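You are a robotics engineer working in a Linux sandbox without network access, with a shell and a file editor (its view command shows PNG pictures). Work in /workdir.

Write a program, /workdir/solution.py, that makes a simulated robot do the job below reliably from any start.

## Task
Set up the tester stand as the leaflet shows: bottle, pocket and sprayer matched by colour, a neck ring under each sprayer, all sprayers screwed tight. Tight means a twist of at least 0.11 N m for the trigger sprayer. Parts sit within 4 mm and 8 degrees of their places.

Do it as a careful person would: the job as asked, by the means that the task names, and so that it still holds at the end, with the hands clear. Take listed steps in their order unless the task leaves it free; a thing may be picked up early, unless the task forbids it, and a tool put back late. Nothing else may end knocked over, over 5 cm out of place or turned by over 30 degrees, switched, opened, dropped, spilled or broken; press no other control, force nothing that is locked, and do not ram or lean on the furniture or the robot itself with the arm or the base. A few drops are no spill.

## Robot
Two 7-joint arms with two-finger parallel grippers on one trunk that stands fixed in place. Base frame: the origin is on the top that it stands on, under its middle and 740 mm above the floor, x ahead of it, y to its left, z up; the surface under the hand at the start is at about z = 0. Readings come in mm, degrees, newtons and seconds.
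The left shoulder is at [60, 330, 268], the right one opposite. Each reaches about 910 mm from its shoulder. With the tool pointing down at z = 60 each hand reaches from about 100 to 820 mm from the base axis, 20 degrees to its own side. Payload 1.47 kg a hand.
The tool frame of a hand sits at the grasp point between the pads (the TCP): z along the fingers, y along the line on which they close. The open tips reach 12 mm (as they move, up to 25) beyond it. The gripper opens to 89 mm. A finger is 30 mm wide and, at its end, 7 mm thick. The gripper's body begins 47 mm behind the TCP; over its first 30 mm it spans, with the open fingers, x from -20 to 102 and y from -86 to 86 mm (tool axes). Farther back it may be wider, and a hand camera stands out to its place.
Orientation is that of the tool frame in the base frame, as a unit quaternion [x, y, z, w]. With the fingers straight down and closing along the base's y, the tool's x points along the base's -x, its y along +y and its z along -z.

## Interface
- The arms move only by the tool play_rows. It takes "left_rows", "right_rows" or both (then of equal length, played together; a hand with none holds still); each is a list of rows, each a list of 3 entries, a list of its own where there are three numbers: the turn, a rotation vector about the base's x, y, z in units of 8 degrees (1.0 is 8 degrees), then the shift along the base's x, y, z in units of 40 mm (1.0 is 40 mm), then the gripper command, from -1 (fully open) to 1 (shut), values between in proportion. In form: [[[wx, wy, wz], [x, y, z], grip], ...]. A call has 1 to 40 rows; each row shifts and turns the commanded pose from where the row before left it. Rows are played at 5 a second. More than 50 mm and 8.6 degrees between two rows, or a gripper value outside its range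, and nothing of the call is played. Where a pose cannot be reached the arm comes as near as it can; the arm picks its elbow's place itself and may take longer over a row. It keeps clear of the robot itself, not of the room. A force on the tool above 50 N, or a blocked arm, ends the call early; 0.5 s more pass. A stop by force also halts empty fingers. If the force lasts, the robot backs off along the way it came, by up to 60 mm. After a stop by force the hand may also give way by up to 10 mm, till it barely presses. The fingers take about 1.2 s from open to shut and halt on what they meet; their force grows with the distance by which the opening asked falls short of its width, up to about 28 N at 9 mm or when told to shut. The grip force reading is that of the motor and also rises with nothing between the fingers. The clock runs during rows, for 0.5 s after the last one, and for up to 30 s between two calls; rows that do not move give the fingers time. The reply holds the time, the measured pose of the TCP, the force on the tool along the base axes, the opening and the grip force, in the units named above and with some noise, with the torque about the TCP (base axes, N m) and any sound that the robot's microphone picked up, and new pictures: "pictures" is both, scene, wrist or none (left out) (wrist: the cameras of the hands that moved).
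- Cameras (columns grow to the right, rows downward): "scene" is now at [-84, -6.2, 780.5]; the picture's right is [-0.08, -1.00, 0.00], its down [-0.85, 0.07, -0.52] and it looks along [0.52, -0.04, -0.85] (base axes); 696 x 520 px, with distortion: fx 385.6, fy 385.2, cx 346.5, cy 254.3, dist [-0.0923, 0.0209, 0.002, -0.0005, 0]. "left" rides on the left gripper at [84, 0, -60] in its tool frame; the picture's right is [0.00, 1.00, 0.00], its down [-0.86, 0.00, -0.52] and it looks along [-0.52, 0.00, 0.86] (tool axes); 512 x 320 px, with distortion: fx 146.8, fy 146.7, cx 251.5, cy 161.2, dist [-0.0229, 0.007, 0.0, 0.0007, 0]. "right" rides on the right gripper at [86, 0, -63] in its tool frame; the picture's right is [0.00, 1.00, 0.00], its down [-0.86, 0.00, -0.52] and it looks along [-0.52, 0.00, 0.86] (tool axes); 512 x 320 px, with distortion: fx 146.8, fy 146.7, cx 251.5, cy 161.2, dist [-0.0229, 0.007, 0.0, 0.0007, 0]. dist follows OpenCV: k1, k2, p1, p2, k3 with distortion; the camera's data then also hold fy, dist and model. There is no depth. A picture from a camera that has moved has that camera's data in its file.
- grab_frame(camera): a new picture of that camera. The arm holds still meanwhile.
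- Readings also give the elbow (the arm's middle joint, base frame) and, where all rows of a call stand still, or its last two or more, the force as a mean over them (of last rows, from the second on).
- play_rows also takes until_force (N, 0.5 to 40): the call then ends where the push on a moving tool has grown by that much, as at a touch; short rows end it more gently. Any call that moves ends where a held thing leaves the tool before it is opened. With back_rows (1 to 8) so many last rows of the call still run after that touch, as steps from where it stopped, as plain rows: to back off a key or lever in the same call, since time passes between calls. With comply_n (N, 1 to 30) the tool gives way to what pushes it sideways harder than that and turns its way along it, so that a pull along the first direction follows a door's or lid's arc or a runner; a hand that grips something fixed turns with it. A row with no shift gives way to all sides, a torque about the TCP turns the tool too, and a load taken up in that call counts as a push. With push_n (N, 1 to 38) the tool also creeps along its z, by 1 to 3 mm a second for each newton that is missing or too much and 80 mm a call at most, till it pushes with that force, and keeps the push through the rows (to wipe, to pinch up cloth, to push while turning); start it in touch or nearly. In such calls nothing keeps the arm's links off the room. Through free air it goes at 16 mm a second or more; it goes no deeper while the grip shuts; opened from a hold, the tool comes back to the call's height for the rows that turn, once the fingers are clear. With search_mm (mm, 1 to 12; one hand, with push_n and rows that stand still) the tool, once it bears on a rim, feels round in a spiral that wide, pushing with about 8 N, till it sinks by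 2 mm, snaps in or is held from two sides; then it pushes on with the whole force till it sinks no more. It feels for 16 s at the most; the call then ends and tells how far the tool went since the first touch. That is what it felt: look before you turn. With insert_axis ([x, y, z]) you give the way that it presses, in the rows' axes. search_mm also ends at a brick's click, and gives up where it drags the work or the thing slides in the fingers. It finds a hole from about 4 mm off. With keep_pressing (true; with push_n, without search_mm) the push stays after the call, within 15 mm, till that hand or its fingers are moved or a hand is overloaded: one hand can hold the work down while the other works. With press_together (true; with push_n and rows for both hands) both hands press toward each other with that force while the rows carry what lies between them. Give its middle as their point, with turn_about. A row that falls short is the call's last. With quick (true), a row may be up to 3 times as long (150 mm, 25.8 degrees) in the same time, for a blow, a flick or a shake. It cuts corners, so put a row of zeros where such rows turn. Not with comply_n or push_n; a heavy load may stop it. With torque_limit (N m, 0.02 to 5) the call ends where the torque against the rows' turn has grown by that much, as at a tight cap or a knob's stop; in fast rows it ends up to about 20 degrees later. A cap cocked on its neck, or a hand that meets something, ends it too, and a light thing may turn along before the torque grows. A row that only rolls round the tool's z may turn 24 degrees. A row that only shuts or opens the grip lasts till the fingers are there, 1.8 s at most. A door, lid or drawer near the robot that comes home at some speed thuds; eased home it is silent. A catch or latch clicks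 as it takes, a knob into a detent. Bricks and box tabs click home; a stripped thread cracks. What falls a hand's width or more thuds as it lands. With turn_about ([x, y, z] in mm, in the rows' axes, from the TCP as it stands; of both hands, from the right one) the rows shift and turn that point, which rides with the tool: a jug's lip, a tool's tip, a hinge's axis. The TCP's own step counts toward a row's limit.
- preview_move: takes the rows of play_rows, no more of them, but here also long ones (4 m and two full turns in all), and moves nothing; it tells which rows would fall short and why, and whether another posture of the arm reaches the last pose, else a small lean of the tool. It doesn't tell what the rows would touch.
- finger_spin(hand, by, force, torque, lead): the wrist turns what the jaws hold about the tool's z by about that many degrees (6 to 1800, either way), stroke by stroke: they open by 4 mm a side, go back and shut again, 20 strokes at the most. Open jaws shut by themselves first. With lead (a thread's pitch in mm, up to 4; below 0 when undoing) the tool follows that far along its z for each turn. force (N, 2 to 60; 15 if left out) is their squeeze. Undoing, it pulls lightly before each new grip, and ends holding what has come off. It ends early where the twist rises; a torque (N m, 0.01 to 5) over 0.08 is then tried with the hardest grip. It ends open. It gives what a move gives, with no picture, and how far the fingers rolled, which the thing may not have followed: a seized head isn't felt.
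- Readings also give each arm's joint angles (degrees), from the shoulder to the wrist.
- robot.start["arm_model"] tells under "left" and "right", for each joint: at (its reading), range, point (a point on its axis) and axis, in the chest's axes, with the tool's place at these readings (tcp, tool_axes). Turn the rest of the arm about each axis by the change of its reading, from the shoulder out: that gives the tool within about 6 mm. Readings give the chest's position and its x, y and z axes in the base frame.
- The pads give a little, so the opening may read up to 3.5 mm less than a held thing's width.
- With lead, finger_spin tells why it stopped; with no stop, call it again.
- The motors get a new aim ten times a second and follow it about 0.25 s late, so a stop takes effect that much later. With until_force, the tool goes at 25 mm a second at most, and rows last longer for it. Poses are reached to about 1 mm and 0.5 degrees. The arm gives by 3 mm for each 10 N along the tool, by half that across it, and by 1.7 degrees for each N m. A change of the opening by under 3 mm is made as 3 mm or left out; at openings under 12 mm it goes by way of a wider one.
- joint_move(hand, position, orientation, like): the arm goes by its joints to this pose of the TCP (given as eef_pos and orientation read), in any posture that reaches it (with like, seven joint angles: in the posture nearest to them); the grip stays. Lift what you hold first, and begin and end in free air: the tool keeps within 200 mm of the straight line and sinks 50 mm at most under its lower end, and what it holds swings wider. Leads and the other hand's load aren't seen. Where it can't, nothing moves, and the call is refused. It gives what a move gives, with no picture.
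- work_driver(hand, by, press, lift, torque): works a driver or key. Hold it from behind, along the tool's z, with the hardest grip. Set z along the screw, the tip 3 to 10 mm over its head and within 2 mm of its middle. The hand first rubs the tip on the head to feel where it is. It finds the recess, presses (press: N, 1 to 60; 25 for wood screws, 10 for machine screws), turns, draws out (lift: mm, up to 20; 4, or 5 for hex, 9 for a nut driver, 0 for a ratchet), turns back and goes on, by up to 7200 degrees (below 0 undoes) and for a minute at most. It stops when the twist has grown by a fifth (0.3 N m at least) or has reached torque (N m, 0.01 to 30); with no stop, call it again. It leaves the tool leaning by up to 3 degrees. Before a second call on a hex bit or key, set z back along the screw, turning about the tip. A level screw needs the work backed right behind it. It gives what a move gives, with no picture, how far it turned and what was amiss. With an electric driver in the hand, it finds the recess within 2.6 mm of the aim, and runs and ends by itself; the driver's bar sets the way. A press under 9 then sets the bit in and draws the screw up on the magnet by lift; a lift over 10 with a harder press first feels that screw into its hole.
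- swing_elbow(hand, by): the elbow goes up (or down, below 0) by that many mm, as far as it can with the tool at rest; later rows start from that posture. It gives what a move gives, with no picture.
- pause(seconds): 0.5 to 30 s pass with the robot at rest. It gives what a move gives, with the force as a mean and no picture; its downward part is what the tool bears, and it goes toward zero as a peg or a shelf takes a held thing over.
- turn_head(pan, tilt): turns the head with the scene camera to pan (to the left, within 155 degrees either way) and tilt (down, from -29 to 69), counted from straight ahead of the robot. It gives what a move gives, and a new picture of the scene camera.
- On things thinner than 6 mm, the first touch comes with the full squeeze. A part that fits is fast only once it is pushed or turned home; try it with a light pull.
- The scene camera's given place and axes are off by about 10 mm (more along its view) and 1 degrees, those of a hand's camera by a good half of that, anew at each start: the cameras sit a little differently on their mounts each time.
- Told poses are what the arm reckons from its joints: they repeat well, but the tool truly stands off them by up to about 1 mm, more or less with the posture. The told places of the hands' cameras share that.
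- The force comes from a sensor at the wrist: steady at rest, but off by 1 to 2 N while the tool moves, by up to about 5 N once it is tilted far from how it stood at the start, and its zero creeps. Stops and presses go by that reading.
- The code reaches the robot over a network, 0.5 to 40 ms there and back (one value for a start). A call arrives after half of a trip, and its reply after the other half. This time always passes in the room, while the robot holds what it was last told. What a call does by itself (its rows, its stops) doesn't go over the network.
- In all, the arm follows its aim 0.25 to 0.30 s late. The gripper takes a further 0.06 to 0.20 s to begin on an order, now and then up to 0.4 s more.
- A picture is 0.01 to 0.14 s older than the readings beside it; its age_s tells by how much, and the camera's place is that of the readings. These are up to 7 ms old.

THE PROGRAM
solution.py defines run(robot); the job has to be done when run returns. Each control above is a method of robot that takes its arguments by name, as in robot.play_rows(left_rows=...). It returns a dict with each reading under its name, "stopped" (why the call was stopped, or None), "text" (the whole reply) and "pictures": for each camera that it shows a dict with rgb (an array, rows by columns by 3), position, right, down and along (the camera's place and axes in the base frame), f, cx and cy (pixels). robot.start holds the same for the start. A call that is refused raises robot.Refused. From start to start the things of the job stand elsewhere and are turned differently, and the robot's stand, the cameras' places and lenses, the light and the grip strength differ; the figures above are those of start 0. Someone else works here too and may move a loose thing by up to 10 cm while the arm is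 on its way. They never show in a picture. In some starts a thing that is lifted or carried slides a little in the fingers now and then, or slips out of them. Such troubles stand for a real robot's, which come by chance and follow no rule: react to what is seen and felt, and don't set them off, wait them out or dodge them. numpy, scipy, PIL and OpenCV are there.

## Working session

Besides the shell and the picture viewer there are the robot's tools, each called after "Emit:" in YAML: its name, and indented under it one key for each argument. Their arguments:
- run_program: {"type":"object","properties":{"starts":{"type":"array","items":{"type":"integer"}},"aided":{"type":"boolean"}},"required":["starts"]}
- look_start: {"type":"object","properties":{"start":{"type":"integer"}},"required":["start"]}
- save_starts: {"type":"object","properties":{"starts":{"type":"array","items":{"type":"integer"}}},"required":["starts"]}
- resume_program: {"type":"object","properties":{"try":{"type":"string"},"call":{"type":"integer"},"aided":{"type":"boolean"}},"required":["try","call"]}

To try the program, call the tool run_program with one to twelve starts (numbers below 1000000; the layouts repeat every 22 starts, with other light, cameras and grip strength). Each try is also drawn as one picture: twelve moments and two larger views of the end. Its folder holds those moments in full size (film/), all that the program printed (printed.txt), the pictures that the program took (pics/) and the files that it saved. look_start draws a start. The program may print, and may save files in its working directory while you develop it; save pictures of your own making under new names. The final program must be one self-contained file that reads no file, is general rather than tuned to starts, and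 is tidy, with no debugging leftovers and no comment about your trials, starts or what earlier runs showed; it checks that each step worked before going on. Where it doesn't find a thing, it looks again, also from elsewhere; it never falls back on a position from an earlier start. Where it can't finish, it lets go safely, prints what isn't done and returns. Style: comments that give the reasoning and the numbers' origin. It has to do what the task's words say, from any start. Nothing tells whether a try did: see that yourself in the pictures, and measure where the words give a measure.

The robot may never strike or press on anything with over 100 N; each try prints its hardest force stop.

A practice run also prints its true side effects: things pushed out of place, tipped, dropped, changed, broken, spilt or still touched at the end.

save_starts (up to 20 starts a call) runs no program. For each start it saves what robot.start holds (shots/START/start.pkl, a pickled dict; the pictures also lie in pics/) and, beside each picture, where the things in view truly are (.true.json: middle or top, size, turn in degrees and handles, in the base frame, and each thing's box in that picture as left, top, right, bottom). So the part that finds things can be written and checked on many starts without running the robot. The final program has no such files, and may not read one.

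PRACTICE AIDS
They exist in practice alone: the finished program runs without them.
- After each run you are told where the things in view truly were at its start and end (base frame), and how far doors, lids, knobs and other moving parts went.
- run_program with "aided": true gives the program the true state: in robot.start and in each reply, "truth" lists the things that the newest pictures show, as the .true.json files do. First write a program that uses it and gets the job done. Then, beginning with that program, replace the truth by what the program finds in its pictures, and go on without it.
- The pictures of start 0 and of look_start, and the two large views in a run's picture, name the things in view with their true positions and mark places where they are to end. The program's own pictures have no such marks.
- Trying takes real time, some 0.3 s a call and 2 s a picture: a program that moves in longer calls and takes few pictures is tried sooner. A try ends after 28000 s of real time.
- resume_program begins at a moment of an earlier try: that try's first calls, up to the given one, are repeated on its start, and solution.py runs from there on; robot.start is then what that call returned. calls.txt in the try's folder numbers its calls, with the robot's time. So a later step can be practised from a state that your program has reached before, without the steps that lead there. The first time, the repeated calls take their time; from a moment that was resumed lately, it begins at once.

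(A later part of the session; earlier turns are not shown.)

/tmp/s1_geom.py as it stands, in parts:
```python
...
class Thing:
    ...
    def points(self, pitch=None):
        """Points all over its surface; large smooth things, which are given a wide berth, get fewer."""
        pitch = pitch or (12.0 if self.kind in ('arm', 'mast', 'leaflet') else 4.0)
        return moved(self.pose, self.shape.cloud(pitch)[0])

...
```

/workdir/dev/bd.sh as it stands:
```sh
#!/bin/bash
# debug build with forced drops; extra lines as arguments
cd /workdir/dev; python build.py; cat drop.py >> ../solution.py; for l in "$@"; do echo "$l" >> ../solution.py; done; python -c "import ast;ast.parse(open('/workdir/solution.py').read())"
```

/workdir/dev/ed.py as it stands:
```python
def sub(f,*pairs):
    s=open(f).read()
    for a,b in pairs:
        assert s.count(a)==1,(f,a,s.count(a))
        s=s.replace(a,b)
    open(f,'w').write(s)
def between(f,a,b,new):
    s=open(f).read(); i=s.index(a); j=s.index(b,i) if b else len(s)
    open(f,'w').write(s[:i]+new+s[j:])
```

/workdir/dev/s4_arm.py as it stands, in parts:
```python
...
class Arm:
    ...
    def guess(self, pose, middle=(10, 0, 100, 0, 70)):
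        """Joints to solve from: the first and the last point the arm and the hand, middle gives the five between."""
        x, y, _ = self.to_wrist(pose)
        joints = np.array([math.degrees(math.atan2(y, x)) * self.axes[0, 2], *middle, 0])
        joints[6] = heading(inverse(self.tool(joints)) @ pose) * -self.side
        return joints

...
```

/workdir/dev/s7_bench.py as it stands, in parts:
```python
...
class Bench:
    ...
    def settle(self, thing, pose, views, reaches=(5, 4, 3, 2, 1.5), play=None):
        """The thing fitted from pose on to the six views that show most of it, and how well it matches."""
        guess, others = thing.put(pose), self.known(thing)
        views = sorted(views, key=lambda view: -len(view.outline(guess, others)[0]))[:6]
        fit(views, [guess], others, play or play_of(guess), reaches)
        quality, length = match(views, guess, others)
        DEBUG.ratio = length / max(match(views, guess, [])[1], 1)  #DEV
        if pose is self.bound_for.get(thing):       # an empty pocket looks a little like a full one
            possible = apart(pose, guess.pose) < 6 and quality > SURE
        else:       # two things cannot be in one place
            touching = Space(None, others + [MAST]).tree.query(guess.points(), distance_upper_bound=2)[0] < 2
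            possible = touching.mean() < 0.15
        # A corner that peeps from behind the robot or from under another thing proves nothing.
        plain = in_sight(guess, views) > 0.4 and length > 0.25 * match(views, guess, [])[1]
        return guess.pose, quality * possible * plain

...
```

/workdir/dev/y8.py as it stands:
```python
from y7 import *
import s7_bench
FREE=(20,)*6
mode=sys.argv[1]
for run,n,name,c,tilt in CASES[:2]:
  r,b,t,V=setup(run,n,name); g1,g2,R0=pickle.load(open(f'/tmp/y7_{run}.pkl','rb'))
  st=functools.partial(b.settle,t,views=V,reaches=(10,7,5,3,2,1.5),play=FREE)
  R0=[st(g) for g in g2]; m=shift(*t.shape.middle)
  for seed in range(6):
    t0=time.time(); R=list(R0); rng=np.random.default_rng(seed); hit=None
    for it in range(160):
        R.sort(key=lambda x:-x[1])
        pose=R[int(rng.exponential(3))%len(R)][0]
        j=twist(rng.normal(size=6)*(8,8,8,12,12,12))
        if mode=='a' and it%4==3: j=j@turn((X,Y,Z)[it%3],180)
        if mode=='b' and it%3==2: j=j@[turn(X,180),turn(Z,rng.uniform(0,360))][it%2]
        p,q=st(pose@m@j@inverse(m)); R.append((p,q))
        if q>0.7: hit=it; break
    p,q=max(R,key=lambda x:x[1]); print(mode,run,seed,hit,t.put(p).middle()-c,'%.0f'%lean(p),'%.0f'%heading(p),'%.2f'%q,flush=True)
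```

```bash
cd /workdir/dev; python - <<'EOF'
from ed import *
sub('s7_bench.py',("""        else:       # two things cannot be in one place
""","""        else:       # two things cannot be in one place, and none in the table
"""),("possible = touching.mean() < 0.15","possible = touching.mean() < 0.15 and guess.points()[:, 2].min() > -10"))
EOF
sed -i 's/for run,n,name,c,tilt in CASES\[:2\]/for run,n,name,c,tilt in CASES[:1]/' y8.py
(python y8.py a > /tmp/y8a.txt 2>&1 &) ; timeout 440 python y8.py b > /tmp/y8b.txt 2>&1; sleep 20; cat /tmp/y8a.txt /tmp/y8b.txt
```

```text
a 053_start138 0 91 [-0.4 -0.3 -0.2] 9 -177 0.75
a 053_start138 1 97 [-0.4 -0.3 -0.1] 9 1 0.76
a 053_start138 2 63 [-0.3 -0.2 -0.1] 9 3 0.76
a 053_start138 3 40 [-0.5 -0.3 -0.1] 9 4 0.75
a 053_start138 4 43 [-0.5 -0.4 -0.1] 9 179 0.76
a 053_start138 5 46 [-0.6 -0.5 -0.1] 9 -2 0.78
b 053_start138 0 46 [-0.6 -0.5 -0.1] 9 -3 0.78
b 053_start138 1 None [ 38.7  11.2 -34.2] 142 -5 0.41
b 053_start138 2 None [ -5.1   4.8 -34.9] 161 -19 0.48
b 053_start138 3 None [ -5.1   4.8 -34.7] 161 -19 0.49
b 053_start138 4 70 [-0.2 -0.2 -0.1] 9 3 0.75
b 053_start138 5 50 [-0.3 -0.1 -0.1] 9 3 0.76
```

```bash
cd /workdir; dev/bd.sh "DROP.P = dict(bottle=1, ring=0.3, sprayer=0.5, post=0.5, sign=0.5)" "_log = DEBUG.log.__func__" "def _capped(c, *a):" "    _log(c, *a)" "    if _time.time() - c.t0 > 4800 and not hasattr(c, 'over'): c.over = 1; _log(c, 'TIME CAP'); raise DEBUG.Enough()" "DEBUG.log = classmethod(_capped)"
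```

```text
2373 lines
```

Emit:
run_program:
  starts: [132,133,138,139,143,144,145,146,147,148]
  aided: true

```text
start 132: the program ran to its end; ended at 2055 s after 884 calls; force stops 0; side effects: none; picture: runs/054_start132/film.png
truly, at the start (base frame, mm): spray bottle middle [362.0, 150.0, 80.0], turned 9.0 degrees; neck ring middle [199.0, -247.0, 9.0], turned -180.0 degrees; spray bottle middle [381.0, 350.0, 80.0], turned -119.0 degrees; neck ring middle [317.0, -308.0, 9.0], turned -59.0 degrees; spray bottle middle [448.0, 240.0, 80.0], turned -176.0 degrees; neck ring middle [277.0, -376.0, 9.0], turned -93.0 degrees; spray bottle middle [228.0, 248.0, 80.0], turned -109.0 degrees; neck ring middle [337.0, -449.0, 9.0], turned 16.0 degrees; square post middle [258.0, -16.0, 8.0], turned -104.0 degrees; tester sign middle [505.0, 360.0, 45.0], turned -123.0 degrees; trigger sprayer middle [531.0, -331.0, 18.0], turned -164.0 degrees; trigger sprayer middle [412.0, -192.0, 17.0], turned 88.0 degrees; trigger sprayer middle [422.0, -440.0, 96.0], turned -90.0 degrees; trigger sprayer middle [422.0, -320.0, 96.0], turned -90.0 degrees
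truly, at the end (base frame, mm): spray bottle middle [458.0, 9.0, 118.0], turned -88.0 degrees; neck ring middle [458.0, 8.0, 173.0], turned -151.0 degrees; spray bottle middle [458.0, -108.0, 118.0], turned 93.0 degrees; neck ring middle [341.0, -108.0, 143.0], turned 21.0 degrees; spray bottle middle [343.0, 8.0, 88.0], turned -90.0 degrees; neck ring middle [458.0, -108.0, 173.0], turned -35.0 degrees; spray bottle middle [342.0, -108.0, 88.0], turned 87.0 degrees; neck ring middle [344.0, 9.0, 143.0], turned 170.0 degrees; square post middle [258.0, -17.0, 8.0], turned 66.0 degrees; tester sign middle [502.0, 361.0, 45.0], turned -134.0 degrees; trigger sprayer middle [534.0, -335.0, 18.0], turned -167.0 degrees; trigger sprayer middle [416.0, -194.0, 18.0], turned -54.0 degrees; trigger sprayer middle [438.0, -439.0, 96.0], turned 90.0 degrees; trigger sprayer middle [334.0, -108.0, 128.0], turned -89.0 degrees

start 133: the program ran to its end; ended at 2087 s after 939 calls; force stops 0; side effects: none; picture: runs/054_start133/film.png
truly, at the start (base frame, mm): spray bottle middle [309.0, 147.0, 80.0], turned 60.0 degrees; neck ring middle [338.0, -225.0, 9.0], turned -7.0 degrees; spray bottle middle [357.0, 445.0, 80.0], turned 164.0 degrees; neck ring middle [331.0, -306.0, 9.0], turned -151.0 degrees; spray bottle middle [420.0, 136.0, 80.0], turned -134.0 degrees; neck ring middle [269.0, -378.0, 9.0], turned 62.0 degrees; spray bottle middle [329.0, 294.0, 80.0], turned -141.0 degrees; neck ring middle [299.0, -489.0, 9.0], turned 43.0 degrees; square post middle [220.0, 15.0, 8.0], turned -86.0 degrees; tester sign middle [85.0, 181.0, 45.0], turned 49.0 degrees; trigger sprayer middle [354.0, -371.0, 18.0], turned -61.0 degrees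; trigger sprayer middle [442.0, -209.0, 21.0], turned 148.0 degrees; trigger sprayer middle [410.0, -527.0, 18.0], turned 169.0 degrees; trigger sprayer middle [506.0, -315.0, 18.0], turned -58.0 degrees; leaflet middle [677.0, 350.0, 133.0], turned -92.0 degrees
truly, at the end (base frame, mm): spray bottle middle [458.0, 8.0, 118.0], turned 88.0 degrees; neck ring middle [457.0, 8.0, 173.0], turned 53.0 degrees; spray bottle middle [459.0, -108.0, 118.0], turned 89.0 degrees; neck ring middle [459.0, -107.0, 173.0], turned 174.0 degrees; spray bottle middle [342.0, 8.0, 88.0], turned -93.0 degrees; neck ring middle [342.0, 9.0, 143.0], turned 156.0 degrees; spray bottle middle [342.0, -108.0, 88.0], turned -93.0 degrees; neck ring middle [341.0, -108.0, 143.0], turned 110.0 degrees; square post middle [220.0, 15.0, 8.0], turned 130.0 degrees; tester sign middle [85.0, 181.0, 45.0], turned 49.0 degrees; trigger sprayer middle [378.0, -344.0, 18.0], turned -80.0 degrees; trigger sprayer middle [442.0, -204.0, 18.0], turned 151.0 degrees; trigger sprayer middle [334.0, 8.0, 128.0], turned -88.0 degrees; trigger sprayer middle [334.0, -108.0, 128.0], turned -87.0 degrees

start 138: the program ran to its end; ended at 717 s after 309 calls; force stops 0; side effects: none; picture: runs/054_start138/film.png
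truly, at the start (base frame, mm): spray bottle middle [276.0, 282.0, 80.0], turned -28.0 degrees; neck ring middle [232.0, -106.0, 9.0], turned 157.0 degrees; spray bottle middle [265.0, 560.0, 80.0], turned -130.0 degrees; neck ring middle [269.0, -183.0, 9.0], turned 73.0 degrees; spray bottle middle [375.0, 336.0, 80.0], turned -65.0 degrees; neck ring middle [192.0, -252.0, 9.0], turned -70.0 degrees; spray bottle middle [369.0, 446.0, 80.0], turned -104.0 degrees; neck ring middle [178.0, -363.0, 9.0], turned -145.0 degrees; square post middle [167.0, 114.0, 8.0], turned -118.0 degrees; tester sign middle [183.0, 430.0, 45.0], turned 42.0 degrees; trigger sprayer middle [372.0, -230.0, 96.0], turned -90.0 degrees; trigger sprayer middle [372.0, -110.0, 96.0], turned -90.0 degrees; trigger sprayer middle [304.0, -357.0, 18.0], turned -42.0 degrees; trigger sprayer middle [372.0, -170.0, 96.0], turned -90.0 degrees; leaflet middle [537.0, 550.0, 133.0], turned -94.0 degrees
truly, at the end (base frame, mm): spray bottle middle [408.0, 124.0, 117.0], turned -87.0 degrees; neck ring middle [232.0, -106.0, 9.0], turned 157.0 degrees; spray bottle middle [407.0, 42.0, 118.0], turned 91.0 degrees; neck ring middle [269.0, -183.0, 9.0], turned 73.0 degrees; spray bottle middle [291.0, 158.0, 88.0], turned -90.0 degrees; neck ring middle [192.0, -252.0, 9.0], turned -70.0 degrees; spray bottle middle [292.0, 42.0, 88.0], turned 89.0 degrees; neck ring middle [178.0, -363.0, 9.0], turned -145.0 degrees; square post middle [167.0, 114.0, 8.0], turned -118.0 degrees; trigger sprayer middle [372.0, -230.0, 96.0], turned -90.0 degrees; trigger sprayer middle [372.0, -110.0, 96.0], turned -90.0 degrees; trigger sprayer middle [304.0, -357.0, 18.0], turned -42.0 degrees; trigger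 sprayer middle [372.0, -170.0, 96.0], turned -90.0 degrees
Stopped: no hand can get at the blue bottle. Not done: the blue bottle in its pocket; a ring on the blue bottle; a ring on the green bottle; a ring on the red bottle; a ring on the white bottle; the white sprayer tight on its bottle; the red sprayer tight on its bottle; the green sprayer tight on its bottle; the blue sprayer tight on its bottle; the post in its socket; the sign on the post.

start 139: the program ran to its end; ended at 1956 s after 801 calls; force stops 0; side effects: none; picture: runs/054_start139/film.png
truly, at the start (base frame, mm): spray bottle middle [273.0, 175.0, 80.0], turned 95.0 degrees; neck ring middle [347.0, -247.0, 9.0], turned -93.0 degrees; spray bottle middle [509.0, 337.0, 80.0], turned 62.0 degrees; neck ring middle [207.0, -244.0, 9.0], turned -62.0 degrees; spray bottle middle [519.0, 103.0, 80.0], turned 139.0 degrees; neck ring middle [335.0, -392.0, 9.0], turned 170.0 degrees; spray bottle middle [402.0, 183.0, 80.0], turned 41.0 degrees; neck ring middle [153.0, -459.0, 9.0], turned 49.0 degrees; square post middle [212.0, -72.0, 8.0], turned -82.0 degrees; tester sign middle [409.0, 396.0, 45.0], turned -122.0 degrees; trigger sprayer middle [422.0, -380.0, 96.0], turned -90.0 degrees; trigger sprayer middle [452.0, -179.0, 20.0], turned -90.0 degrees; trigger sprayer middle [422.0, -440.0, 96.0], turned -90.0 degrees; trigger sprayer middle [422.0, -320.0, 96.0], turned -90.0 degrees
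truly, at the end (base frame, mm): spray bottle middle [458.0, 9.0, 118.0], turned 91.0 degrees; neck ring middle [456.0, 8.0, 173.0], turned 143.0 degrees; spray bottle middle [458.0, -108.0, 118.0], turned 88.0 degrees; neck ring middle [458.0, -108.0, 173.0], turned -56.0 degrees; spray bottle middle [342.0, 8.0, 88.0], turned -93.0 degrees; neck ring middle [341.0, 7.0, 143.0], turned 104.0 degrees; spray bottle middle [342.0, -108.0, 88.0], turned -93.0 degrees; neck ring middle [342.0, -108.0, 143.0], turned 128.0 degrees; square post middle [212.0, -72.0, 8.0], turned -82.0 degrees; tester sign middle [409.0, 396.0, 45.0], turned -122.0 degrees; trigger sprayer middle [450.0, 9.0, 167.0], turned -92.0 degrees; trigger sprayer middle [452.0, -179.0, 20.0], turned -90.0 degrees; trigger sprayer middle [334.0, 8.0, 128.0], turned -91.0 degrees; trigger sprayer middle [334.0, -108.0, 128.0], turned -88.0 degrees

start 143: the program ran to its end; ended at 913 s after 408 calls; force stops 0; side effects: none; picture: runs/054_start143/film.png
truly, at the start (base frame, mm): spray bottle middle [209.0, 53.0, 80.0], turned -132.0 degrees; neck ring middle [184.0, -300.0, 9.0], turned 159.0 degrees; spray bottle middle [252.0, 314.0, 80.0], turned -92.0 degrees; neck ring middle [208.0, -397.0, 9.0], turned -81.0 degrees; spray bottle middle [314.0, 91.0, 80.0], turned -62.0 degrees; neck ring middle [228.0, -473.0, 9.0], turned 104.0 degrees; spray bottle middle [160.0, 219.0, 80.0], turned -118.0 degrees; neck ring middle [86.0, -455.0, 9.0], turned 6.0 degrees; square post middle [104.0, -116.0, 8.0], turned -92.0 degrees; tester sign middle [80.0, 159.0, 45.0], turned 74.0 degrees; trigger sprayer middle [322.0, -430.0, 96.0], turned -90.0 degrees; trigger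 sprayer middle [415.0, -279.0, 15.0], turned -53.0 degrees; trigger sprayer middle [409.0, -554.0, 18.0], turned -153.0 degrees; trigger sprayer middle [435.0, -364.0, 18.0], turned -124.0 degrees
truly, at the end (base frame, mm): spray bottle middle [300.0, -12.0, 45.0], turned -95.0 degrees; neck ring middle [184.0, -300.0, 9.0], turned 159.0 degrees; spray bottle middle [358.0, -159.0, 118.0], turned 89.0 degrees; neck ring middle [208.0, -397.0, 9.0], turned -81.0 degrees; spray bottle middle [242.0, -43.0, 88.0], turned 89.0 degrees; neck ring middle [228.0, -473.0, 9.0], turned 104.0 degrees; spray bottle middle [242.0, -158.0, 88.0], turned 90.0 degrees; neck ring middle [86.0, -455.0, 9.0], turned 6.0 degrees; square post middle [103.0, -117.0, 8.0], turned -4.0 degrees; tester sign middle [80.0, 159.0, 45.0], turned 74.0 degrees; trigger sprayer middle [322.0, -430.0, 96.0], turned -90.0 degrees; trigger sprayer middle [415.0, -279.0, 15.0], turned -53.0 degrees; trigger sprayer middle [409.0, -554.0, 18.0], turned -153.0 degrees; trigger sprayer middle [435.0, -364.0, 18.0], turned -124.0 degrees
Stopped: no hand can get at the blue bottle. Not done: the blue bottle in its pocket; a ring on the blue bottle; a ring on the green bottle; a ring on the red bottle; a ring on the white bottle; the white sprayer tight on its bottle; the red sprayer tight on its bottle; the green sprayer tight on its bottle; the blue sprayer tight on its bottle; the post in its socket; the sign on the post.

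start 144: the program ran to its end; ended at 2709 s after 1295 calls; force stops 0; side effects: none; picture: runs/054_start144/film.png
truly, at the start (base frame, mm): spray bottle middle [191.0, 359.0, 80.0], turned -9.0 degrees; neck ring middle [316.0, 60.0, 9.0], turned 159.0 degrees; spray bottle middle [450.0, 720.0, 80.0], turned -26.0 degrees; neck ring middle [241.0, -54.0, 9.0], turned 146.0 degrees; spray bottle middle [480.0, 453.0, 80.0], turned -33.0 degrees; neck ring middle [323.0, -121.0, 9.0], turned -129.0 degrees; spray bottle middle [263.0, 477.0, 80.0], turned -172.0 degrees; neck ring middle [104.0, -164.0, 9.0], turned 72.0 degrees; square post middle [249.0, 170.0, 8.0], turned -99.0 degrees; tester sign middle [107.0, 651.0, 45.0], turned -1.0 degrees; trigger sprayer middle [422.0, -80.0, 96.0], turned -90.0 degrees; trigger sprayer middle [422.0, 40.0, 96.0], turned -90.0 degrees; trigger sprayer middle [426.0, -183.0, 18.0], turned -41.0 degrees; trigger sprayer middle [422.0, -20.0, 96.0], turned -90.0 degrees; leaflet middle [674.0, 662.0, 133.0], turned -87.0 degrees
truly, at the end (base frame, mm): spray bottle middle [458.0, 308.0, 118.0], turned 87.0 degrees; neck ring middle [458.0, 307.0, 173.0], turned -130.0 degrees; spray bottle middle [458.0, 192.0, 118.0], turned -93.0 degrees; neck ring middle [458.0, 191.0, 173.0], turned -135.0 degrees; spray bottle middle [342.0, 308.0, 88.0], turned -93.0 degrees; neck ring middle [342.0, 308.0, 143.0], turned 161.0 degrees; spray bottle middle [342.0, 192.0, 88.0], turned -93.0 degrees; neck ring middle [341.0, 193.0, 143.0], turned 96.0 degrees; square post middle [400.0, 250.0, 133.0], turned -180.0 degrees; tester sign middle [400.0, 250.0, 283.0], turned -90.0 degrees;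 trigger sprayer middle [450.0, 307.0, 158.0], turned -88.0 degrees; trigger sprayer middle [450.0, 192.0, 158.0], turned -91.0 degrees; trigger sprayer middle [334.0, 307.0, 128.0], turned -88.0 degrees; trigger sprayer middle [334.0, 192.0, 128.0], turned -89.0 degrees

start 145: the program ran to its end; ended at 2387 s after 1137 calls; force stops 0; side effects: none; picture: runs/054_start145/film.png
truly, at the start (base frame, mm): spray bottle middle [386.0, 101.0, 80.0], turned -154.0 degrees; neck ring middle [179.0, -192.0, 9.0], turned 87.0 degrees; spray bottle middle [491.0, 324.0, 80.0], turned -44.0 degrees; neck ring middle [299.0, -310.0, 9.0], turned -142.0 degrees; spray bottle middle [492.0, 183.0, 80.0], turned -76.0 degrees; neck ring middle [264.0, -406.0, 9.0], turned 108.0 degrees; spray bottle middle [306.0, 243.0, 80.0], turned -140.0 degrees; neck ring middle [391.0, -607.0, 9.0], turned 93.0 degrees; square post middle [274.0, 36.0, 8.0], turned -100.0 degrees; tester sign middle [161.0, 12.0, 45.0], turned 107.0 degrees; trigger sprayer middle [422.0, -380.0, 96.0], turned -90.0 degrees; trigger sprayer middle [422.0, -260.0, 96.0], turned -90.0 degrees; trigger sprayer middle [422.0, -440.0, 96.0], turned -90.0 degrees; trigger sprayer middle [422.0, -320.0, 96.0], turned -90.0 degrees
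truly, at the end (base frame, mm): spray bottle middle [458.0, 8.0, 118.0], turned 87.0 degrees; neck ring middle [457.0, 8.0, 173.0], turned 93.0 degrees; spray bottle middle [458.0, -108.0, 118.0], turned 87.0 degrees; neck ring middle [458.0, -108.0, 173.0], turned 173.0 degrees; spray bottle middle [342.0, 8.0, 88.0], turned 87.0 degrees; neck ring middle [342.0, 8.0, 143.0], turned -160.0 degrees; spray bottle middle [342.0, -108.0, 88.0], turned -93.0 degrees; neck ring middle [343.0, -109.0, 143.0], turned -68.0 degrees; square post middle [400.0, -50.0, 133.0], turned 0.0 degrees; tester sign middle [400.0, -50.0, 283.0], turned 90.0 degrees; trigger sprayer middle [450.0, 7.0, 158.0], turned -86.0 degrees; trigger sprayer middle [450.0, -108.0, 158.0], turned -89.0 degrees; trigger sprayer middle [334.0, 8.0, 128.0], turned -90.0 degrees; trigger sprayer middle [334.0, -108.0, 128.0], turned -89.0 degrees

start 146: the program ran to its end; ended at 1188 s after 490 calls; force stops 0; side effects: none; picture: runs/054_start146/film.png
truly, at the start (base frame, mm): spray bottle middle [341.0, 371.0, 80.0], turned -149.0 degrees; neck ring middle [195.0, -95.0, 9.0], turned 103.0 degrees; spray bottle middle [386.0, 590.0, 80.0], turned 163.0 degrees; neck ring middle [298.0, -141.0, 9.0], turned -168.0 degrees; spray bottle middle [515.0, 331.0, 80.0], turned 26.0 degrees; neck ring middle [105.0, -169.0, 9.0], turned -67.0 degrees; spray bottle middle [353.0, 491.0, 80.0], turned -93.0 degrees; neck ring middle [223.0, -256.0, 9.0], turned 98.0 degrees; square post middle [210.0, 183.0, 8.0], turned -56.0 degrees; tester sign middle [225.0, 447.0, 45.0], turned 124.0 degrees; trigger sprayer middle [422.0, -180.0, 96.0], turned -90.0 degrees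; trigger sprayer middle [422.0, -60.0, 96.0], turned -90.0 degrees; trigger sprayer middle [267.0, -347.0, 18.0], turned 157.0 degrees; trigger sprayer middle [422.0, -120.0, 96.0], turned -90.0 degrees; leaflet middle [676.0, 530.0, 133.0], turned -93.0 degrees
truly, at the end (base frame, mm): spray bottle middle [457.0, 209.0, 118.0], turned -89.0 degrees; neck ring middle [458.0, 93.0, 173.0], turned -166.0 degrees; spray bottle middle [458.0, 92.0, 118.0], turned 91.0 degrees; neck ring middle [463.0, 16.0, 9.0], turned -134.0 degrees; spray bottle middle [342.0, 209.0, 88.0], turned -89.0 degrees; neck ring middle [342.0, 210.0, 143.0], turned 168.0 degrees; spray bottle middle [343.0, 92.0, 88.0], turned 91.0 degrees; neck ring middle [343.0, 92.0, 143.0], turned 99.0 degrees; square post middle [210.0, 183.0, 8.0], turned -56.0 degrees; tester sign middle [222.0, 446.0, 45.0], turned 122.0 degrees; trigger sprayer middle [422.0, -180.0, 96.0], turned -90.0 degrees; trigger sprayer middle [422.0, -60.0, 96.0], turned -90.0 degrees; trigger sprayer middle [267.0, -347.0, 18.0], turned 157.0 degrees; trigger sprayer middle [422.0, -120.0, 96.0], turned -90.0 degrees
Stopped: no hand can get at the ring. Not done: a ring on the blue bottle; the white sprayer tight on its bottle; the red sprayer tight on its bottle; the green sprayer tight on its bottle; the blue sprayer tight on its bottle; the post in its socket; the sign on the post.

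start 147: the program ran to its end; ended at 2359 s after 1057 calls; force stops 0; side effects: none; picture: runs/054_start147/film.png
truly, at the start (base frame, mm): spray bottle middle [331.0, 100.0, 80.0], turned 133.0 degrees; neck ring middle [315.0, -278.0, 9.0], turned 106.0 degrees; spray bottle middle [405.0, 333.0, 80.0], turned 173.0 degrees; neck ring middle [232.0, -355.0, 9.0], turned -32.0 degrees; spray bottle middle [475.0, 130.0, 80.0], turned 15.0 degrees; neck ring middle [302.0, -353.0, 9.0], turned -13.0 degrees; spray bottle middle [312.0, 261.0, 80.0], turned -159.0 degrees; neck ring middle [313.0, -526.0, 9.0], turned -136.0 degrees; square post middle [164.0, -103.0, 8.0], turned -119.0 degrees; tester sign middle [107.0, 124.0, 45.0], turned 45.0 degrees; trigger sprayer middle [372.0, -430.0, 96.0], turned -90.0 degrees; trigger sprayer middle [464.0, -202.0, 18.0], turned -118.0 degrees; trigger sprayer middle [404.0, -471.0, 18.0], turned -49.0 degrees; trigger sprayer middle [454.0, -386.0, 18.0], turned 125.0 degrees; leaflet middle [630.0, 317.0, 133.0], turned -89.0 degrees
truly, at the end (base frame, mm): spray bottle middle [408.0, -42.0, 118.0], turned -93.0 degrees; neck ring middle [409.0, -41.0, 173.0], turned 14.0 degrees; spray bottle middle [408.0, -159.0, 118.0], turned -93.0 degrees; neck ring middle [292.0, -43.0, 143.0], turned 42.0 degrees; spray bottle middle [292.0, -42.0, 88.0], turned -93.0 degrees; neck ring middle [408.0, -159.0, 173.0], turned -109.0 degrees; spray bottle middle [292.0, -159.0, 88.0], turned -93.0 degrees; neck ring middle [293.0, -159.0, 143.0], turned 24.0 degrees; square post middle [132.0, -97.0, 12.0], turned 180.0 degrees; tester sign middle [107.0, 124.0, 45.0], turned 45.0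 degrees; trigger sprayer middle [400.0, -42.0, 158.0], turned -89.0 degrees; trigger sprayer middle [400.0, -159.0, 158.0], turned -88.0 degrees; trigger sprayer middle [284.0, -42.0, 128.0], turned -90.0 degrees; trigger sprayer middle [284.0, -159.0, 128.0], turned -86.0 degrees
Stopped: no hand can get at the post. Not done: the post in its socket; the sign on the post.

start 148: the simulator could not run this start; take another
```

```bash
cd /workdir; for s in 132 133 138 139 143 144 145 146 147; do echo "== $s"; grep -E "TROUBLE|FORCED|placed|TIME CAP|leaning|dropped" runs/054_start$s/log.txt | grep -v "forced drop" | sed -E 's/placed ([a-z ]*) \[.* t /placed \1 t /; s/dropped \[[^]]*\] (.*)/dropped \1/' | cut -c1-150 | awk '{k=$0; sub(/^\[[^]]*\]/,"",k); sub(/ t [0-9.]*$/,"",k); if (k!=p) print; p=k}'; done | grep -v "dropped" | head -300
```

```text
== 132
[ 16  740s] FORCED DROP white bottle [235.  246.7 332.8] 12.00
[ 24  961s] placed white bottle t 279.70
[ 25  995s] FORCED DROP red bottle [394.2  80.3 339.5] 11.50
[ 34 1413s] placed red bottle t 536.40
[ 36 1484s] FORCED DROP green bottle [493.6  16.  362.4] 11.50
[ 44 1734s] placed green bottle t 706.90
[ 45 1779s] FORCED DROP blue bottle [429.1  55.8 350.2] 12.00
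[ 54 2041s] placed blue bottle t 889.30
[ 55 2093s] FORCED DROP ring [ 419.9 -152.   298.7] 27.50
[ 62 2177s] placed ring t 992.50
[ 63 2209s] TROUBLE a ring on the green bottle - the right hand did not get hold of the ring t 1017.50
[ 68 2289s] placed ring t 1065.00
[ 72 2357s] TROUBLE a ring on the white bottle - the right hand did not get hold of the ring t 1129.70
[ 83 2510s] TROUBLE a ring on the white bottle - the left hand was stopped in row 5 (left hand): the held thing left the tool; the commanded pose is n
[ 90 2564s] placed ring t 1343.70
[ 91 2588s] FORCED DROP white sprayer [ 430.6 -318.9  275. ] 14.00
[ 91 2588s] TROUBLE the white sprayer tight on its bottle - the white sprayer did not come free t 1376.30
[ 95 2814s] leaning white sprayer [ 392.1 -341.4  229.5] lean 162 0.38 lying 0.00 off [-35.9 -20.4 129.5]
[ 98 3059s] leaning white sprayer [ 353.6 -358.7  189.1] lean 166 0.42 lying 0.00 off [-74.4 -37.7  89.1]
[101 3256s] leaning white sprayer [ 387.3 -115.3   47.4] lean 81 0.36 lying 0.00 off [-28.7  78.7  29.4]
[104 3468s] leaning white sprayer [ 421.1 -308.9   98.6] lean 135 0.51 lying 0.00 off [-6.9 12.1 -1.4]
[107 3634s] leaning white sprayer [280.2  87.2  47.2] lean 92 0.41 lying 0.00 off [-135.8  281.2   29.2]
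[110 3838s] leaning white sprayer [ 404.6 -330.5   89. ] lean 57 0.45 lying 0.00 off [-23.4  -9.5 -11. ]
[113 4089s] leaning white sprayer [236.  526.3 169. ] lean 77 0.35 lying 0.00 off [-180.   720.3  151. ]
[113 4089s] TROUBLE the white sprayer tight on its bottle - the white sprayer was not found t 1649.20
[117 4322s] leaning white sprayer [ 428.1 -321.1   99.5] lean 21 0.76 lying 0.00 off [ 0.1 -0.1 -0.5]
[121 4552s] placed white sprayer t 1902.20
[122 4575s] FORCED DROP red sprayer [ 430.1 -439.9  347.1] 14.00
[126 4729s] leaning red sprayer [ 425.3 -439.8   99.6] lean 23 0.80 lying 0.00 off [-1.7  0.2 -1.4]
[127 4764s] TROUBLE the red sprayer tight on its bottle - the red sprayer did not come free t 1992.20
[131 4808s] TIME CAP
== 133
[ 16  830s] FORCED DROP white bottle [395.2  29.7 349.7] 12.60
[ 20 1020s] leaning white bottle [ 391.9 -198.6   42.2] lean 98 0.71 lying 0.60 off [ -1.1 -54.6  -8.8]
[ 21 1909s] FORCED DROP ring [139.4  -0.6 210.7] 27.80
[ 25 2292s] leaning ring [189.2 -45.9   3.7] lean 162 0.68 lying 0.63 off [ 0.2  1.1 -5.3]
[ 26 2346s] TROUBLE the white bottle in its pocket - the right hand did not get hold of the white bottle t 315.10
[ 28 2380s] FORCED DROP red bottle [418.9 136.  328.2] 11.50
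[ 36 2555s] placed red bottle t 482.10
[ 37 2578s] FORCED DROP green bottle [355.9 443.9 311. ] 11.50
[ 44 2642s] placed green bottle t 567.80
[ 45 2670s] FORCED DROP blue bottle [462.6   8.8 341.5] 11.50
[ 53 2868s] placed blue bottle t 723.30
[ 54 2923s] TROUBLE the white bottle in its pocket - the right hand did not get hold of the white bottle t 762.10
[ 58 3144s] leaning white bottle [ 390.7 -192.4   40.7] lean 100 0.54 lying 0.51 off [ -2.3 -48.4 -10.3]
[ 60 3256s] TROUBLE the white bottle in its pocket - the white bottle is not to be seen in the right hand t 866.00
[ 62 3288s] TROUBLE the white bottle in its pocket - the left hand did not get hold of the white bottle t 899.70
[ 71 3574s] placed white bottle t 1089.40
[ 74 3619s] placed ring t 1137.30
[ 84 3831s] FORCED DROP white sprayer [ 463.9 -249.2  265.2] 0.00
[ 93 4206s] placed white sprayer t 1595.60
[ 94 4283s] FORCED DROP red sprayer [ 477.5 -532.5  218.1] 0.00
[ 99 4413s] TROUBLE the red sprayer tight on its bottle - the red sprayer did not come free t 1726.00
[106 4771s] placed red sprayer t 2040.30
[107 4812s] TIME CAP
== 138
[ 16  730s] FORCED DROP white bottle [399.6 335.7 340.1] 11.60
[ 26 1027s] placed white bottle t 334.40
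[ 27 1073s] FORCED DROP red bottle [291.7 158.8 218.8] 11.60
[ 31 1327s] leaning red bottle [279.9 146.1 105.1] lean 12 0.78 lying 0.00 off [-1.1 -0.9  0.1]
[ 34 1401s] placed red bottle t 448.00
[ 35 1443s] FORCED DROP green bottle [436.1 359.3 346.9] 12.00
[ 43 1705s] placed green bottle t 608.40
[ 44 1760s] FORCED DROP blue bottle [409.  154.9 241.6] 12.30
[ 48 2073s] leaning blue bottle [415.   95.3  75.1] lean 157 0.59 lying 0.00 off [  7.  -28.7 -41.9]
[ 48 2076s] TROUBLE the blue bottle in its pocket - no hand can get at the blue bottle t 658.30
== 139
[ 16  731s] FORCED DROP white bottle [379.1 -34.5 346.7] 11.60
[ 24 1011s] placed white bottle t 333.90
[ 25 1037s] FORCED DROP red bottle [517.5 102.5 337.7] 12.50
[ 33 1302s] placed red bottle t 489.60
[ 34 1338s] FORCED DROP green bottle [536.8  82.4 348. ] 11.60
[ 41 1513s] placed green bottle t 617.30
[ 42 1555s] FORCED DROP blue bottle [269.5 178.5 312.4] 11.90
[ 46 1898s] leaning blue bottle [265.7 181.4  79.1] lean 1 0.64 lying 0.61 off [ 0.7  0.4 -0.9]
[ 49 1963s] placed blue bottle t 730.60
[ 52 2031s] placed ring t 784.00
[ 56 2120s] FORCED DROP ring [ 408.  -294.7  243.7] 28.10
[ 60 2431s] leaning ring [ 148.4 -418.2    8.7] lean 6 0.71 lying 0.63 off [-0.6 -0.2 -0.3]
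[ 63 2489s] placed ring t 940.00
[ 70 2711s] placed white sprayer t 1175.50
[ 71 2747s] FORCED DROP red sprayer [ 458.9 -329.7  378.8] 13.90
[ 78 3071s] leaning blue sprayer [ 428.6 -382.5   99.6] lean 22 0.77 lying 0.00 off [-0.4 -0.5 -0.4]
[ 83 3367s] placed red sprayer t 1510.80
[ 84 3578s] TROUBLE the green sprayer tight on its bottle - no hand can get at the green sprayer t 1545.80
[ 88 3846s] FORCED DROP blue sprayer [ 443.3 -319.4  398.9] 13.90
[ 92 4167s] leaning blue sprayer [ 335.5 -320.6  126.5] lean 71 0.01 lying 0.00 off [-116.5 -141.6  106.5]
[ 95 4396s] leaning blue sprayer [ 278.4 -453.4  193.9] lean 104 0.07 lying 0.00 off [158.4  -8.4 111.9]
[ 98 4560s] leaning blue sprayer [439.5  31.1  75.4] lean 172 0.36 lying 0.00 off [105.5  23.1 -52.6]
[101 4703s] leaning blue sprayer [ 120.4 -444.8   81.4] lean 179 0.71 lying 0.00 off [ 0.4  0.2 -0.6]
[105 4814s] TIME CAP
== 143
[ 16  761s] FORCED DROP white bottle [231.6  20.8 386.6] 11.50
[ 24 1017s] placed white bottle t 303.40
[ 25 1045s] FORCED DROP red bottle [312.6  91.3 328.9] 11.50
[ 33 1301s] placed red bottle t 453.70
[ 34 1332s] FORCED DROP green bottle [256.3 313.5 334.3] 11.50
[ 39 1428s] TROUBLE the green bottle in its pocket - the left hand did not get hold of the green bottle t 532.00
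[ 46 1581s] FORCED DROP blue bottle [357.  -43.2 339.1] 11.50
[ 50 1921s] leaning blue bottle [299.5 -12.7  45. ] lean 81 0.84 lying 0.49 off [-0.5 -0.7 -0. ]
[ 50 1931s] TROUBLE the blue bottle in its pocket - no hand can get at the blue bottle t 644.10
[ 53 2028s] TROUBLE the green bottle in its pocket - the left hand did not get hold of the green bottle t 720.00
[ 63 2304s] placed green bottle t 884.20
[ 63 2312s] TROUBLE the blue bottle in its pocket - no hand can get at the blue bottle t 884.20
== 144
[ 16  717s] FORCED DROP white bottle [339.4 366.3 341.9] 11.70
[ 25  916s] placed white bottle t 278.70
[ 26  944s] FORCED DROP red bottle [415.7 367.2 347.3] 12.50
[ 33 1076s] placed red bottle t 402.30
[ 34 1108s] FORCED DROP green bottle [527.9 361.3 346. ] 11.70
[ 41 1298s] placed green bottle t 518.00
[ 42 1333s] FORCED DROP blue bottle [324.5 316.9 355.1] 12.50
[ 55 1920s] placed blue bottle t 815.20
[ 58 1977s] placed ring t 855.40
[ 62 2077s] FORCED DROP ring [337.1 -64.  234.7] 28.10
[ 67 2137s] FORCED DROP ring [ 105.  -159.8  187.1] 28.10
[ 70 2218s] TROUBLE a ring on the red bottle - the right hand was stopped (right hand): the held thing left the tool; the commanded pose is now the me
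[ 81 2400s] placed ring t 1165.20
[ 93 2739s] placed white sprayer t 1493.70
[ 98 3030s] placed red sprayer t 1743.30
[102 3259s] placed green sprayer t 1946.70
[103 3287s] FORCED DROP blue sprayer [429.7 -79.8 274.2] 14.00
[103 3287s] TROUBLE the blue sprayer tight on its bottle - the blue sprayer did not come free t 1974.40
[107 3547s] leaning blue sprayer [426.4 -75.5 101.4] lean 25 0.81 lying 0.00 off [-1.6  0.5 -0.6]
[112 3822s] placed blue sprayer t 2248.20
[113 3890s] FORCED DROP post [245.2 135.5 102.6] 3.90
[113 3890s] TROUBLE the post in its socket - the post did not come free t 2294.20
[117 4164s] leaning post [247.6 166.5   6.4] lean 89 0.67 lying 0.59 off [-0.4 -0.5 -1.6]
[124 4350s] placed post t 2474.80
[125 4377s] FORCED DROP sign [218.1 619.5 356.5] 0.00
[135 4641s] placed sign t 2703.20
== 145
[ 16  707s] FORCED DROP white bottle [361.8  77.6 350.7] 11.70
[ 24  980s] placed white bottle t 308.10
[ 25 1095s] FORCED DROP red bottle [411.7 166.6 259.3] 50.70
[ 33 1345s] placed red bottle t 481.60
[ 34 1387s] FORCED DROP green bottle [522.9  44.8 351.1] 11.70
[ 41 1573s] placed green bottle t 606.40
[ 42 1612s] FORCED DROP blue bottle [428.3  50.1 343.4] 11.70
[ 50 1921s] placed blue bottle t 769.50
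[ 53 1984s] placed ring t 819.30
[ 60 2127s] FORCED DROP ring [ 457.  -373.8  245.4] 27.30
[ 75 2376s] placed ring t 1137.10
[ 79 2615s] placed white sprayer t 1338.00
[ 80 2643s] FORCED DROP red sprayer [ 461.2 -249.5  377.1] 14.00
[ 84 2910s] leaning red sprayer [ 494.  -202.    81.5] lean 179 0.72 lying 0.00 off [ 0.   1.  -0.5]
[ 87 3202s] leaning blue sprayer [ 426.7 -379.3  100.1] lean 24 0.82 lying 0.00 off [-0.3  0.7 -0.9]
[ 92 3483s] placed red sprayer t 1687.70
[ 96 3697s] placed green sprayer t 1886.70
[100 3882s] placed blue sprayer t 2061.30
[101 3946s] FORCED DROP post [273.7 104.2 127.6] 3.90
[101 3946s] TROUBLE the post in its socket - the post did not come free t 2105.60
[112 4135s] placed post t 2247.90
[113 4160s] FORCED DROP sign [160.4  12.6 190.2] 0.00
[117 4317s] leaning sign [160.2  12.   44. ] lean 0 0.92 lying 0.48 off [-0.8 -0.  -1. ]
[121 4396s] placed sign t 2380.20
== 146
[ 16  720s] FORCED DROP white bottle [397.9 210.9 339.1] 12.10
[ 24  962s] placed white bottle t 303.30
[ 25  992s] FORCED DROP red bottle [514.5 330.8 329.6] 12.10
[ 33 1260s] placed red bottle t 469.40
[ 34 1290s] FORCED DROP green bottle [453.6 493.8 339.4] 11.50
[ 41 1464s] placed green bottle t 592.60
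[ 42 1507s] FORCED DROP blue bottle [427.3 275.3 345.9] 11.50
[ 49 1708s] placed blue bottle t 719.80
[ 50 1764s] FORCED DROP ring [345.5  52.3 299. ] 27.20
[ 55 1865s] FORCED DROP ring [195.9 -93.  215.7] 27.50
[ 60 1924s] TROUBLE a ring on the blue bottle - the right hand did not get hold of the ring t 870.60
[ 65 2038s] placed ring t 940.60
[ 66 2093s] FORCED DROP ring [ 107.4 -162.9  157.7] 28.10
[ 68 2382s] leaning ring [  -8.6 -179.    74.2] lean 55 0.66 lying 0.61 off [-111.6   -7.    65.2]
[ 71 2440s] placed ring t 1062.40
[ 74 2512s] TROUBLE a ring on the blue bottle - no hand can get at the ring t 1106.80
== 147
[ 16  796s] FORCED DROP white bottle [316.4 259.8 332.1] 11.90
[ 25 1283s] placed white bottle t 402.90
[ 26 1308s] FORCED DROP red bottle [473.5 129.2 310. ] 12.20
[ 33 1396s] placed red bottle t 484.30
[ 34 1438s] FORCED DROP green bottle [485.8 155.6 369. ] 11.50
[ 38 1769s] leaning green bottle [540.  256.4  80.3] lean 40 0.74 lying 0.00 off [-0.  -0.6  0.3]
[ 40 1926s] TROUBLE the green bottle in its pocket - the green bottle is not to be seen in the left hand t 604.40
[ 45 2055s] placed green bottle t 677.90
[ 46 2094s] FORCED DROP blue bottle [407.2 -43.5 338.3] 11.90
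[ 54 2368s] placed blue bottle t 844.10
[ 57 2409s] placed ring t 889.20
[ 61 2500s] TROUBLE a ring on the red bottle - the right hand did not get hold of the ring t 976.30
[ 66 2556s] placed ring t 1030.50
[ 74 2883s] placed white sprayer t 1313.80
[ 75 2971s] FORCED DROP red sprayer [ 479.6 -521.5  268.7] 0.00
[ 79 3222s] leaning red sprayer [ 386.7 -633.5   80.3] lean 179 0.79 lying 0.00 off [-0.3  1.5 -1.7]
[ 86 3478s] placed red sprayer t 1654.20
[ 91 3790s] placed green sprayer t 1894.00
[ 92 3816s] FORCED DROP blue sprayer [ 379.6 -429.4  283.2] 14.00
[ 92 3816s] TROUBLE the blue sprayer tight on its bottle - the blue sprayer did not come free t 1923.50
[ 96 4136s] leaning blue sprayer [ 377.5 -428.1  100.6] lean 25 0.81 lying 0.00 off [-1.5  0.9 -0.4]
[100 4385s] placed blue sprayer t 2158.80
[101 4461s] FORCED DROP post [161.6 -63.3 280.5] 4.00
[105 4567s] leaning post [130.8 -95.2  12.3] lean 92 0.69 lying 0.53 off [-1.2  1.8  0.3]
[105 4582s] TROUBLE the post in its socket - no hand can get at the post t 2229.00
```

```bash
cd /workdir; j(){ tr '\n' '~' < $1 | sed 's/~ / /g' | tr '~' '\n'; }; j runs/054_start139/log.txt | awk '/placed red sprayer/{f=1} f' | cut -c1-230 | head -24; echo; j runs/053_start139/log.txt | awk '/placed red sprayer/{f=1} f' | cut -c1-230 | head -6;  j runs/054_start139/log.txt | grep "green sprayer" | cut -c1-200 | head; echo; j runs/054_start133/log.txt | sed -n '/FORCED DROP white bottle/,/FORCED DROP red bottle/p' | cut -c1-260
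```

```text
[ 83 3367s] placed red sprayer [-1.33  0.32 -0.01] [-0.04 -0.19 -0.57] 0.75 off [-0.8 -0.4 -0.5] t 1510.80
[ 83 3411s] pick green sprayer right [ 517.3 -157.4   38.3] tilt 12 16.20 2.86 [ 17.  21.   0. 125.  22.  34. -15.]
[ 84 3428s]   see green sprayer [-2.14 -0.44 -0.  ] 0.78 off [-1.3 -0.3  0.2]
[ 84 3578s] TROUBLE the green sprayer tight on its bottle - no hand can get at the green sprayer t 1545.80
[ 85 3676s] TROUBLE the green sprayer tight on its bottle - no hand can get at the green sprayer t 1578.50
[ 86 3797s] TROUBLE the green sprayer tight on its bottle - no hand can get at the green sprayer t 1611.20
[ 87 3821s] pick blue sprayer right [ 407.6 -393.   177.5] tilt 22 48 0.00 [-18. -29.   0. 158.  27.  39. -83.]
[ 88 3829s]   see blue sprayer [-0.14  0.41 -0.05] 0.85 off [-0.6 -0.1 -0.4]
[ 88 3835s]   gripped blue sprayer 26.10 [-0.3  0.6 -0.8] [ 0.77 -0.39  0.6 ]
[ 88 3846s] FORCED DROP blue sprayer [ 443.3 -319.4  398.9] 13.90
[ 88 3846s] TROUBLE the blue sprayer tight on its bottle - stopped (forced drop) t 1677.50
[ 89 3850s]   dropped [ 443.3 -319.4  398.9] [([120.0, -445.0, 82.0], 180), ([452.0, -179.0, 20.0], 91), ([334.0, 8.0, 128.0], 0), ([334.0, -108.0, 128.0], 0)]
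[ 92 3865s] find blue sprayer [ 424.4 -447.    95.5] lean 0 [0. 0. 0. 0. 0. 0. 0. 0.] off [ -27.6 -268.    75.5]
[ 92 3874s] find blue sprayer [ 147.7 -512.7   17.8] lean 91 [0.13 0.05 0.14 0.05 0.18 0.12 0.05 0.05 0.03 0.04 0.   0.   0.   0. 0.  ] off [ 27.7 -67.7 -64.2]
[ 92 4167s] leaning blue sprayer [ 335.5 -320.6  126.5] lean 71 0.01 lying 0.00 off [-116.5 -141.6  106.5]
[ 95 4196s] find blue sprayer [ 421.9 -446.7   95.5] lean 0 [0. 0. 0. 0. 0. 0. 0. 0.] off [ -30.1 -267.7   75.5]
[ 95 4205s] find blue sprayer [  85.3 -394.    17.7] lean 91 [0.12 0.14 0.07 0.12 0.09 0.1  0.09 0.1  0.11 0.18 0.   0.   0.   0. 0.  ] off [-34.7  51.  -64.3]
[ 95 4396s] leaning blue sprayer [ 278.4 -453.4  193.9] lean 104 0.07 lying 0.00 off [158.4  -8.4 111.9]
[ 98 4430s] find blue sprayer [ 421.9 -440.1   95.5] lean 0 [0. 0. 0. 0. 0. 0. 0. 0.] off [ -30.1 -261.1   75.5]
[ 98 4434s] find blue sprayer [  25.1 -302.    17.3] lean 93 [0. 0. 0. 0. 0. 0. 0. 0. 0. 0. 0. 0. 0. 0. 0.] off [-94.9 143.  -64.7]
[ 98 4560s] leaning blue sprayer [439.5  31.1  75.4] lean 172 0.36 lying 0.00 off [105.5  23.1 -52.6]
[101 4587s] find blue sprayer [ 422.2 -435.6   95.5] lean 0 [0. 0. 0. 0. 0. 0. 0. 0.] off [ -29.8 -256.6   75.5]
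[101 4591s] find blue sprayer [  57.8 -411.6   17.9] lean 90 [0.14 0.11 0.11 0.08 0.09 0.17 0.17 0.08 0.19 0.15 0.12 0.   0.   0. 0.  ] off [-62.2  33.4 -64.1]
[101 4703s] leaning blue sprayer [ 120.4 -444.8   81.4] lean 179 0.71 lying 0.00 off [ 0.4  0.2 -0.6]

[ 94 2408s] placed red sprayer [-1.37 -0.21 -0.  ] [ 0.02 -0.31  0.87] 0.67 off [-1.2  0.5 -0.5] t 1688.50
[ 94 2462s] pick green sprayer right [ 518.1 -160.7   37.3] tilt 25 16.20 3.94 [ 12.  23.   0. 123.  40.  42. -35.]
[ 95 2483s]   see green sprayer [-1.2  -0.54  0.01] 0.76 off [-0.4 -0.3  0.3]
[ 95 2488s]   gripped green sprayer 4.10 [-0.2  0.9 -0.9] [ 0.83 -0.85  0.53]
[ 95 2508s] hand over green sprayer [ 237.2 -168.9  190.4]
[ 95 2517s] FORCED DROP green sprayer [ 443.9 -176.6  254.6] 0.00
[ 11  370s] find green sprayer [ 412.1 -110.4   95.5] lean 0 [0.   0.   0.   0.   0.06 0.   0.  ] off [-39.9  68.6  75.5]
[ 11  496s] find green sprayer [ 421.4 -439.9   95.5] lean 0 [0. 0. 0. 0. 0. 0. 0. 0.] off [-0.6  0.1 -0.5]
[ 11  559s] find green sprayer [ 452.6 -178.9   18.6] lean 90 [0.77 0.77 0.73 0.77 0.62 0.37 0.39 0.  ] off [ 0.6  0.1 -1.4]
[ 30 1148s]   see green sprayer [-0.16 -0.42  0.02] 0.33 off [ 0.7 -0.3  0.2]
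[ 83 3411s] pick green sprayer right [ 517.3 -157.4   38.3] tilt 12 16.20 2.86 [ 17.  21.   0. 125.  22.  34. -15.]
[ 84 3428s]   see green sprayer [-2.14 -0.44 -0.  ] 0.78 off [-1.3 -0.3  0.2]
[ 84 3578s] TROUBLE the green sprayer tight on its bottle - no hand can get at the green sprayer t 1545.80
[ 85 3676s] TROUBLE the green sprayer tight on its bottle - no hand can get at the green sprayer t 1578.50
[ 86 3797s] TROUBLE the green sprayer tight on its bottle - no hand can get at the green sprayer t 1611.20

[ 16  830s] FORCED DROP white bottle [395.2  29.7 349.7] 12.60
[ 16  830s] TROUBLE the white bottle in its pocket - stopped (forced drop) t 176.20
[ 17  834s]   dropped [395.2  29.8 349.7] [([309.0, 147.0, 80.0], 0), ([357.0, 445.0, 80.0], 0), ([420.0, 136.0, 80.0], 0), ([393.0, -144.0, 51.0], 82)]
[ 20  845s]   see ring [-0.22 -0.48  0.  ] 0.34 off [-0.3 -0.5  0. ]
[ 20  863s] find white bottle [ 380.4 -207.5   31.1] lean 94 [0.58 0.35 0.37 0.45 0.36 0.46 0.4  0.36 0.39 0.37 0.1  0.28 0.13 0. 0.   0.43 0.38 0.36] off [-12.6 -63.5 -19.9]
[ 20 1020s] leaning white bottle [ 391.9 -198.6   42.2] lean 98 0.71 lying 0.60 off [ -1.1 -54.6  -8.8]
[ 20 1865s] pick ring right [ 337.9 -225.    26.9] tilt 0 61.50 0.00 [ 21.  -5.   0. 164.  -0.  21.   2.]
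[ 21 1889s]   see ring [ 0.17  0.53 -0.  ] 0.55 off [0.1 0.5 0. ]
[ 21 1896s]   gripped ring 38.90 [-0.2  0.3  0.3] [ 0.42  0.85 -0.52]
[ 21 1900s] set down ring [140.  -0.   0.] lean 0
[ 21 1909s] FORCED DROP ring [139.4  -0.6 210.7] 27.80
[ 21 1909s] TROUBLE the white bottle in its pocket - stopped (forced drop) t 250.70
[ 22 1912s]   dropped [139.4  -0.6 210.7] [([189.0, -47.0, 9.0], 0), ([331.0, -306.0, 9.0], 0), ([269.0, -378.0, 9.0], 0), ([299.0, -489.0, 9.0], 0)]
[ 25 1933s] find ring [189.  -46.5   9. ] lean 0 [0.64 0.35 0.45 0.42 0.4  0.41 0.46 0.24 0.19 0.42 0.1  0.27 0.12 0.  ] off [0.  0.5 0. ]
[ 25 2292s] leaning ring [189.2 -45.9   3.7] lean 162 0.68 lying 0.63 off [ 0.2  1.1 -5.3]
[ 25 2318s] pick white bottle right [ 375.3 -260.1   44. ] tilt 58 46 7.00 [  41.    3.    0.  165. -100.   55. -114.]
[ 26 2340s]   see white bottle [1.17 0.03 0.66] 0.45 off [  0.1 -54.6  -8.1]
[ 26 2344s]   gripped white bottle 11.50 [-0.9 -2.2 -0.7] [-0.06 -0.27  0.12]
[ 26 2346s] TROUBLE the white bottle in its pocket - the right hand did not get hold of the white bottle t 315.10
[ 27 2356s] pick red bottle left [419.9 136.4 153.9] tilt 0 46 0.00 [ 28.  -6.   0. 137.   0.  49.  -1.]
[ 28 2367s]   see red bottle [-0.54 -0.52  0.  ] 0.73 off [-0.6 -0.1 -0.2]
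[ 28 2374s]   gripped red bottle 22.60 [ 0.5  0.2 -0.3] [ 0.04  0.06 -0.21]
[ 28 2380s] FORCED DROP red bottle [418.9 136.  328.2] 11.50
```

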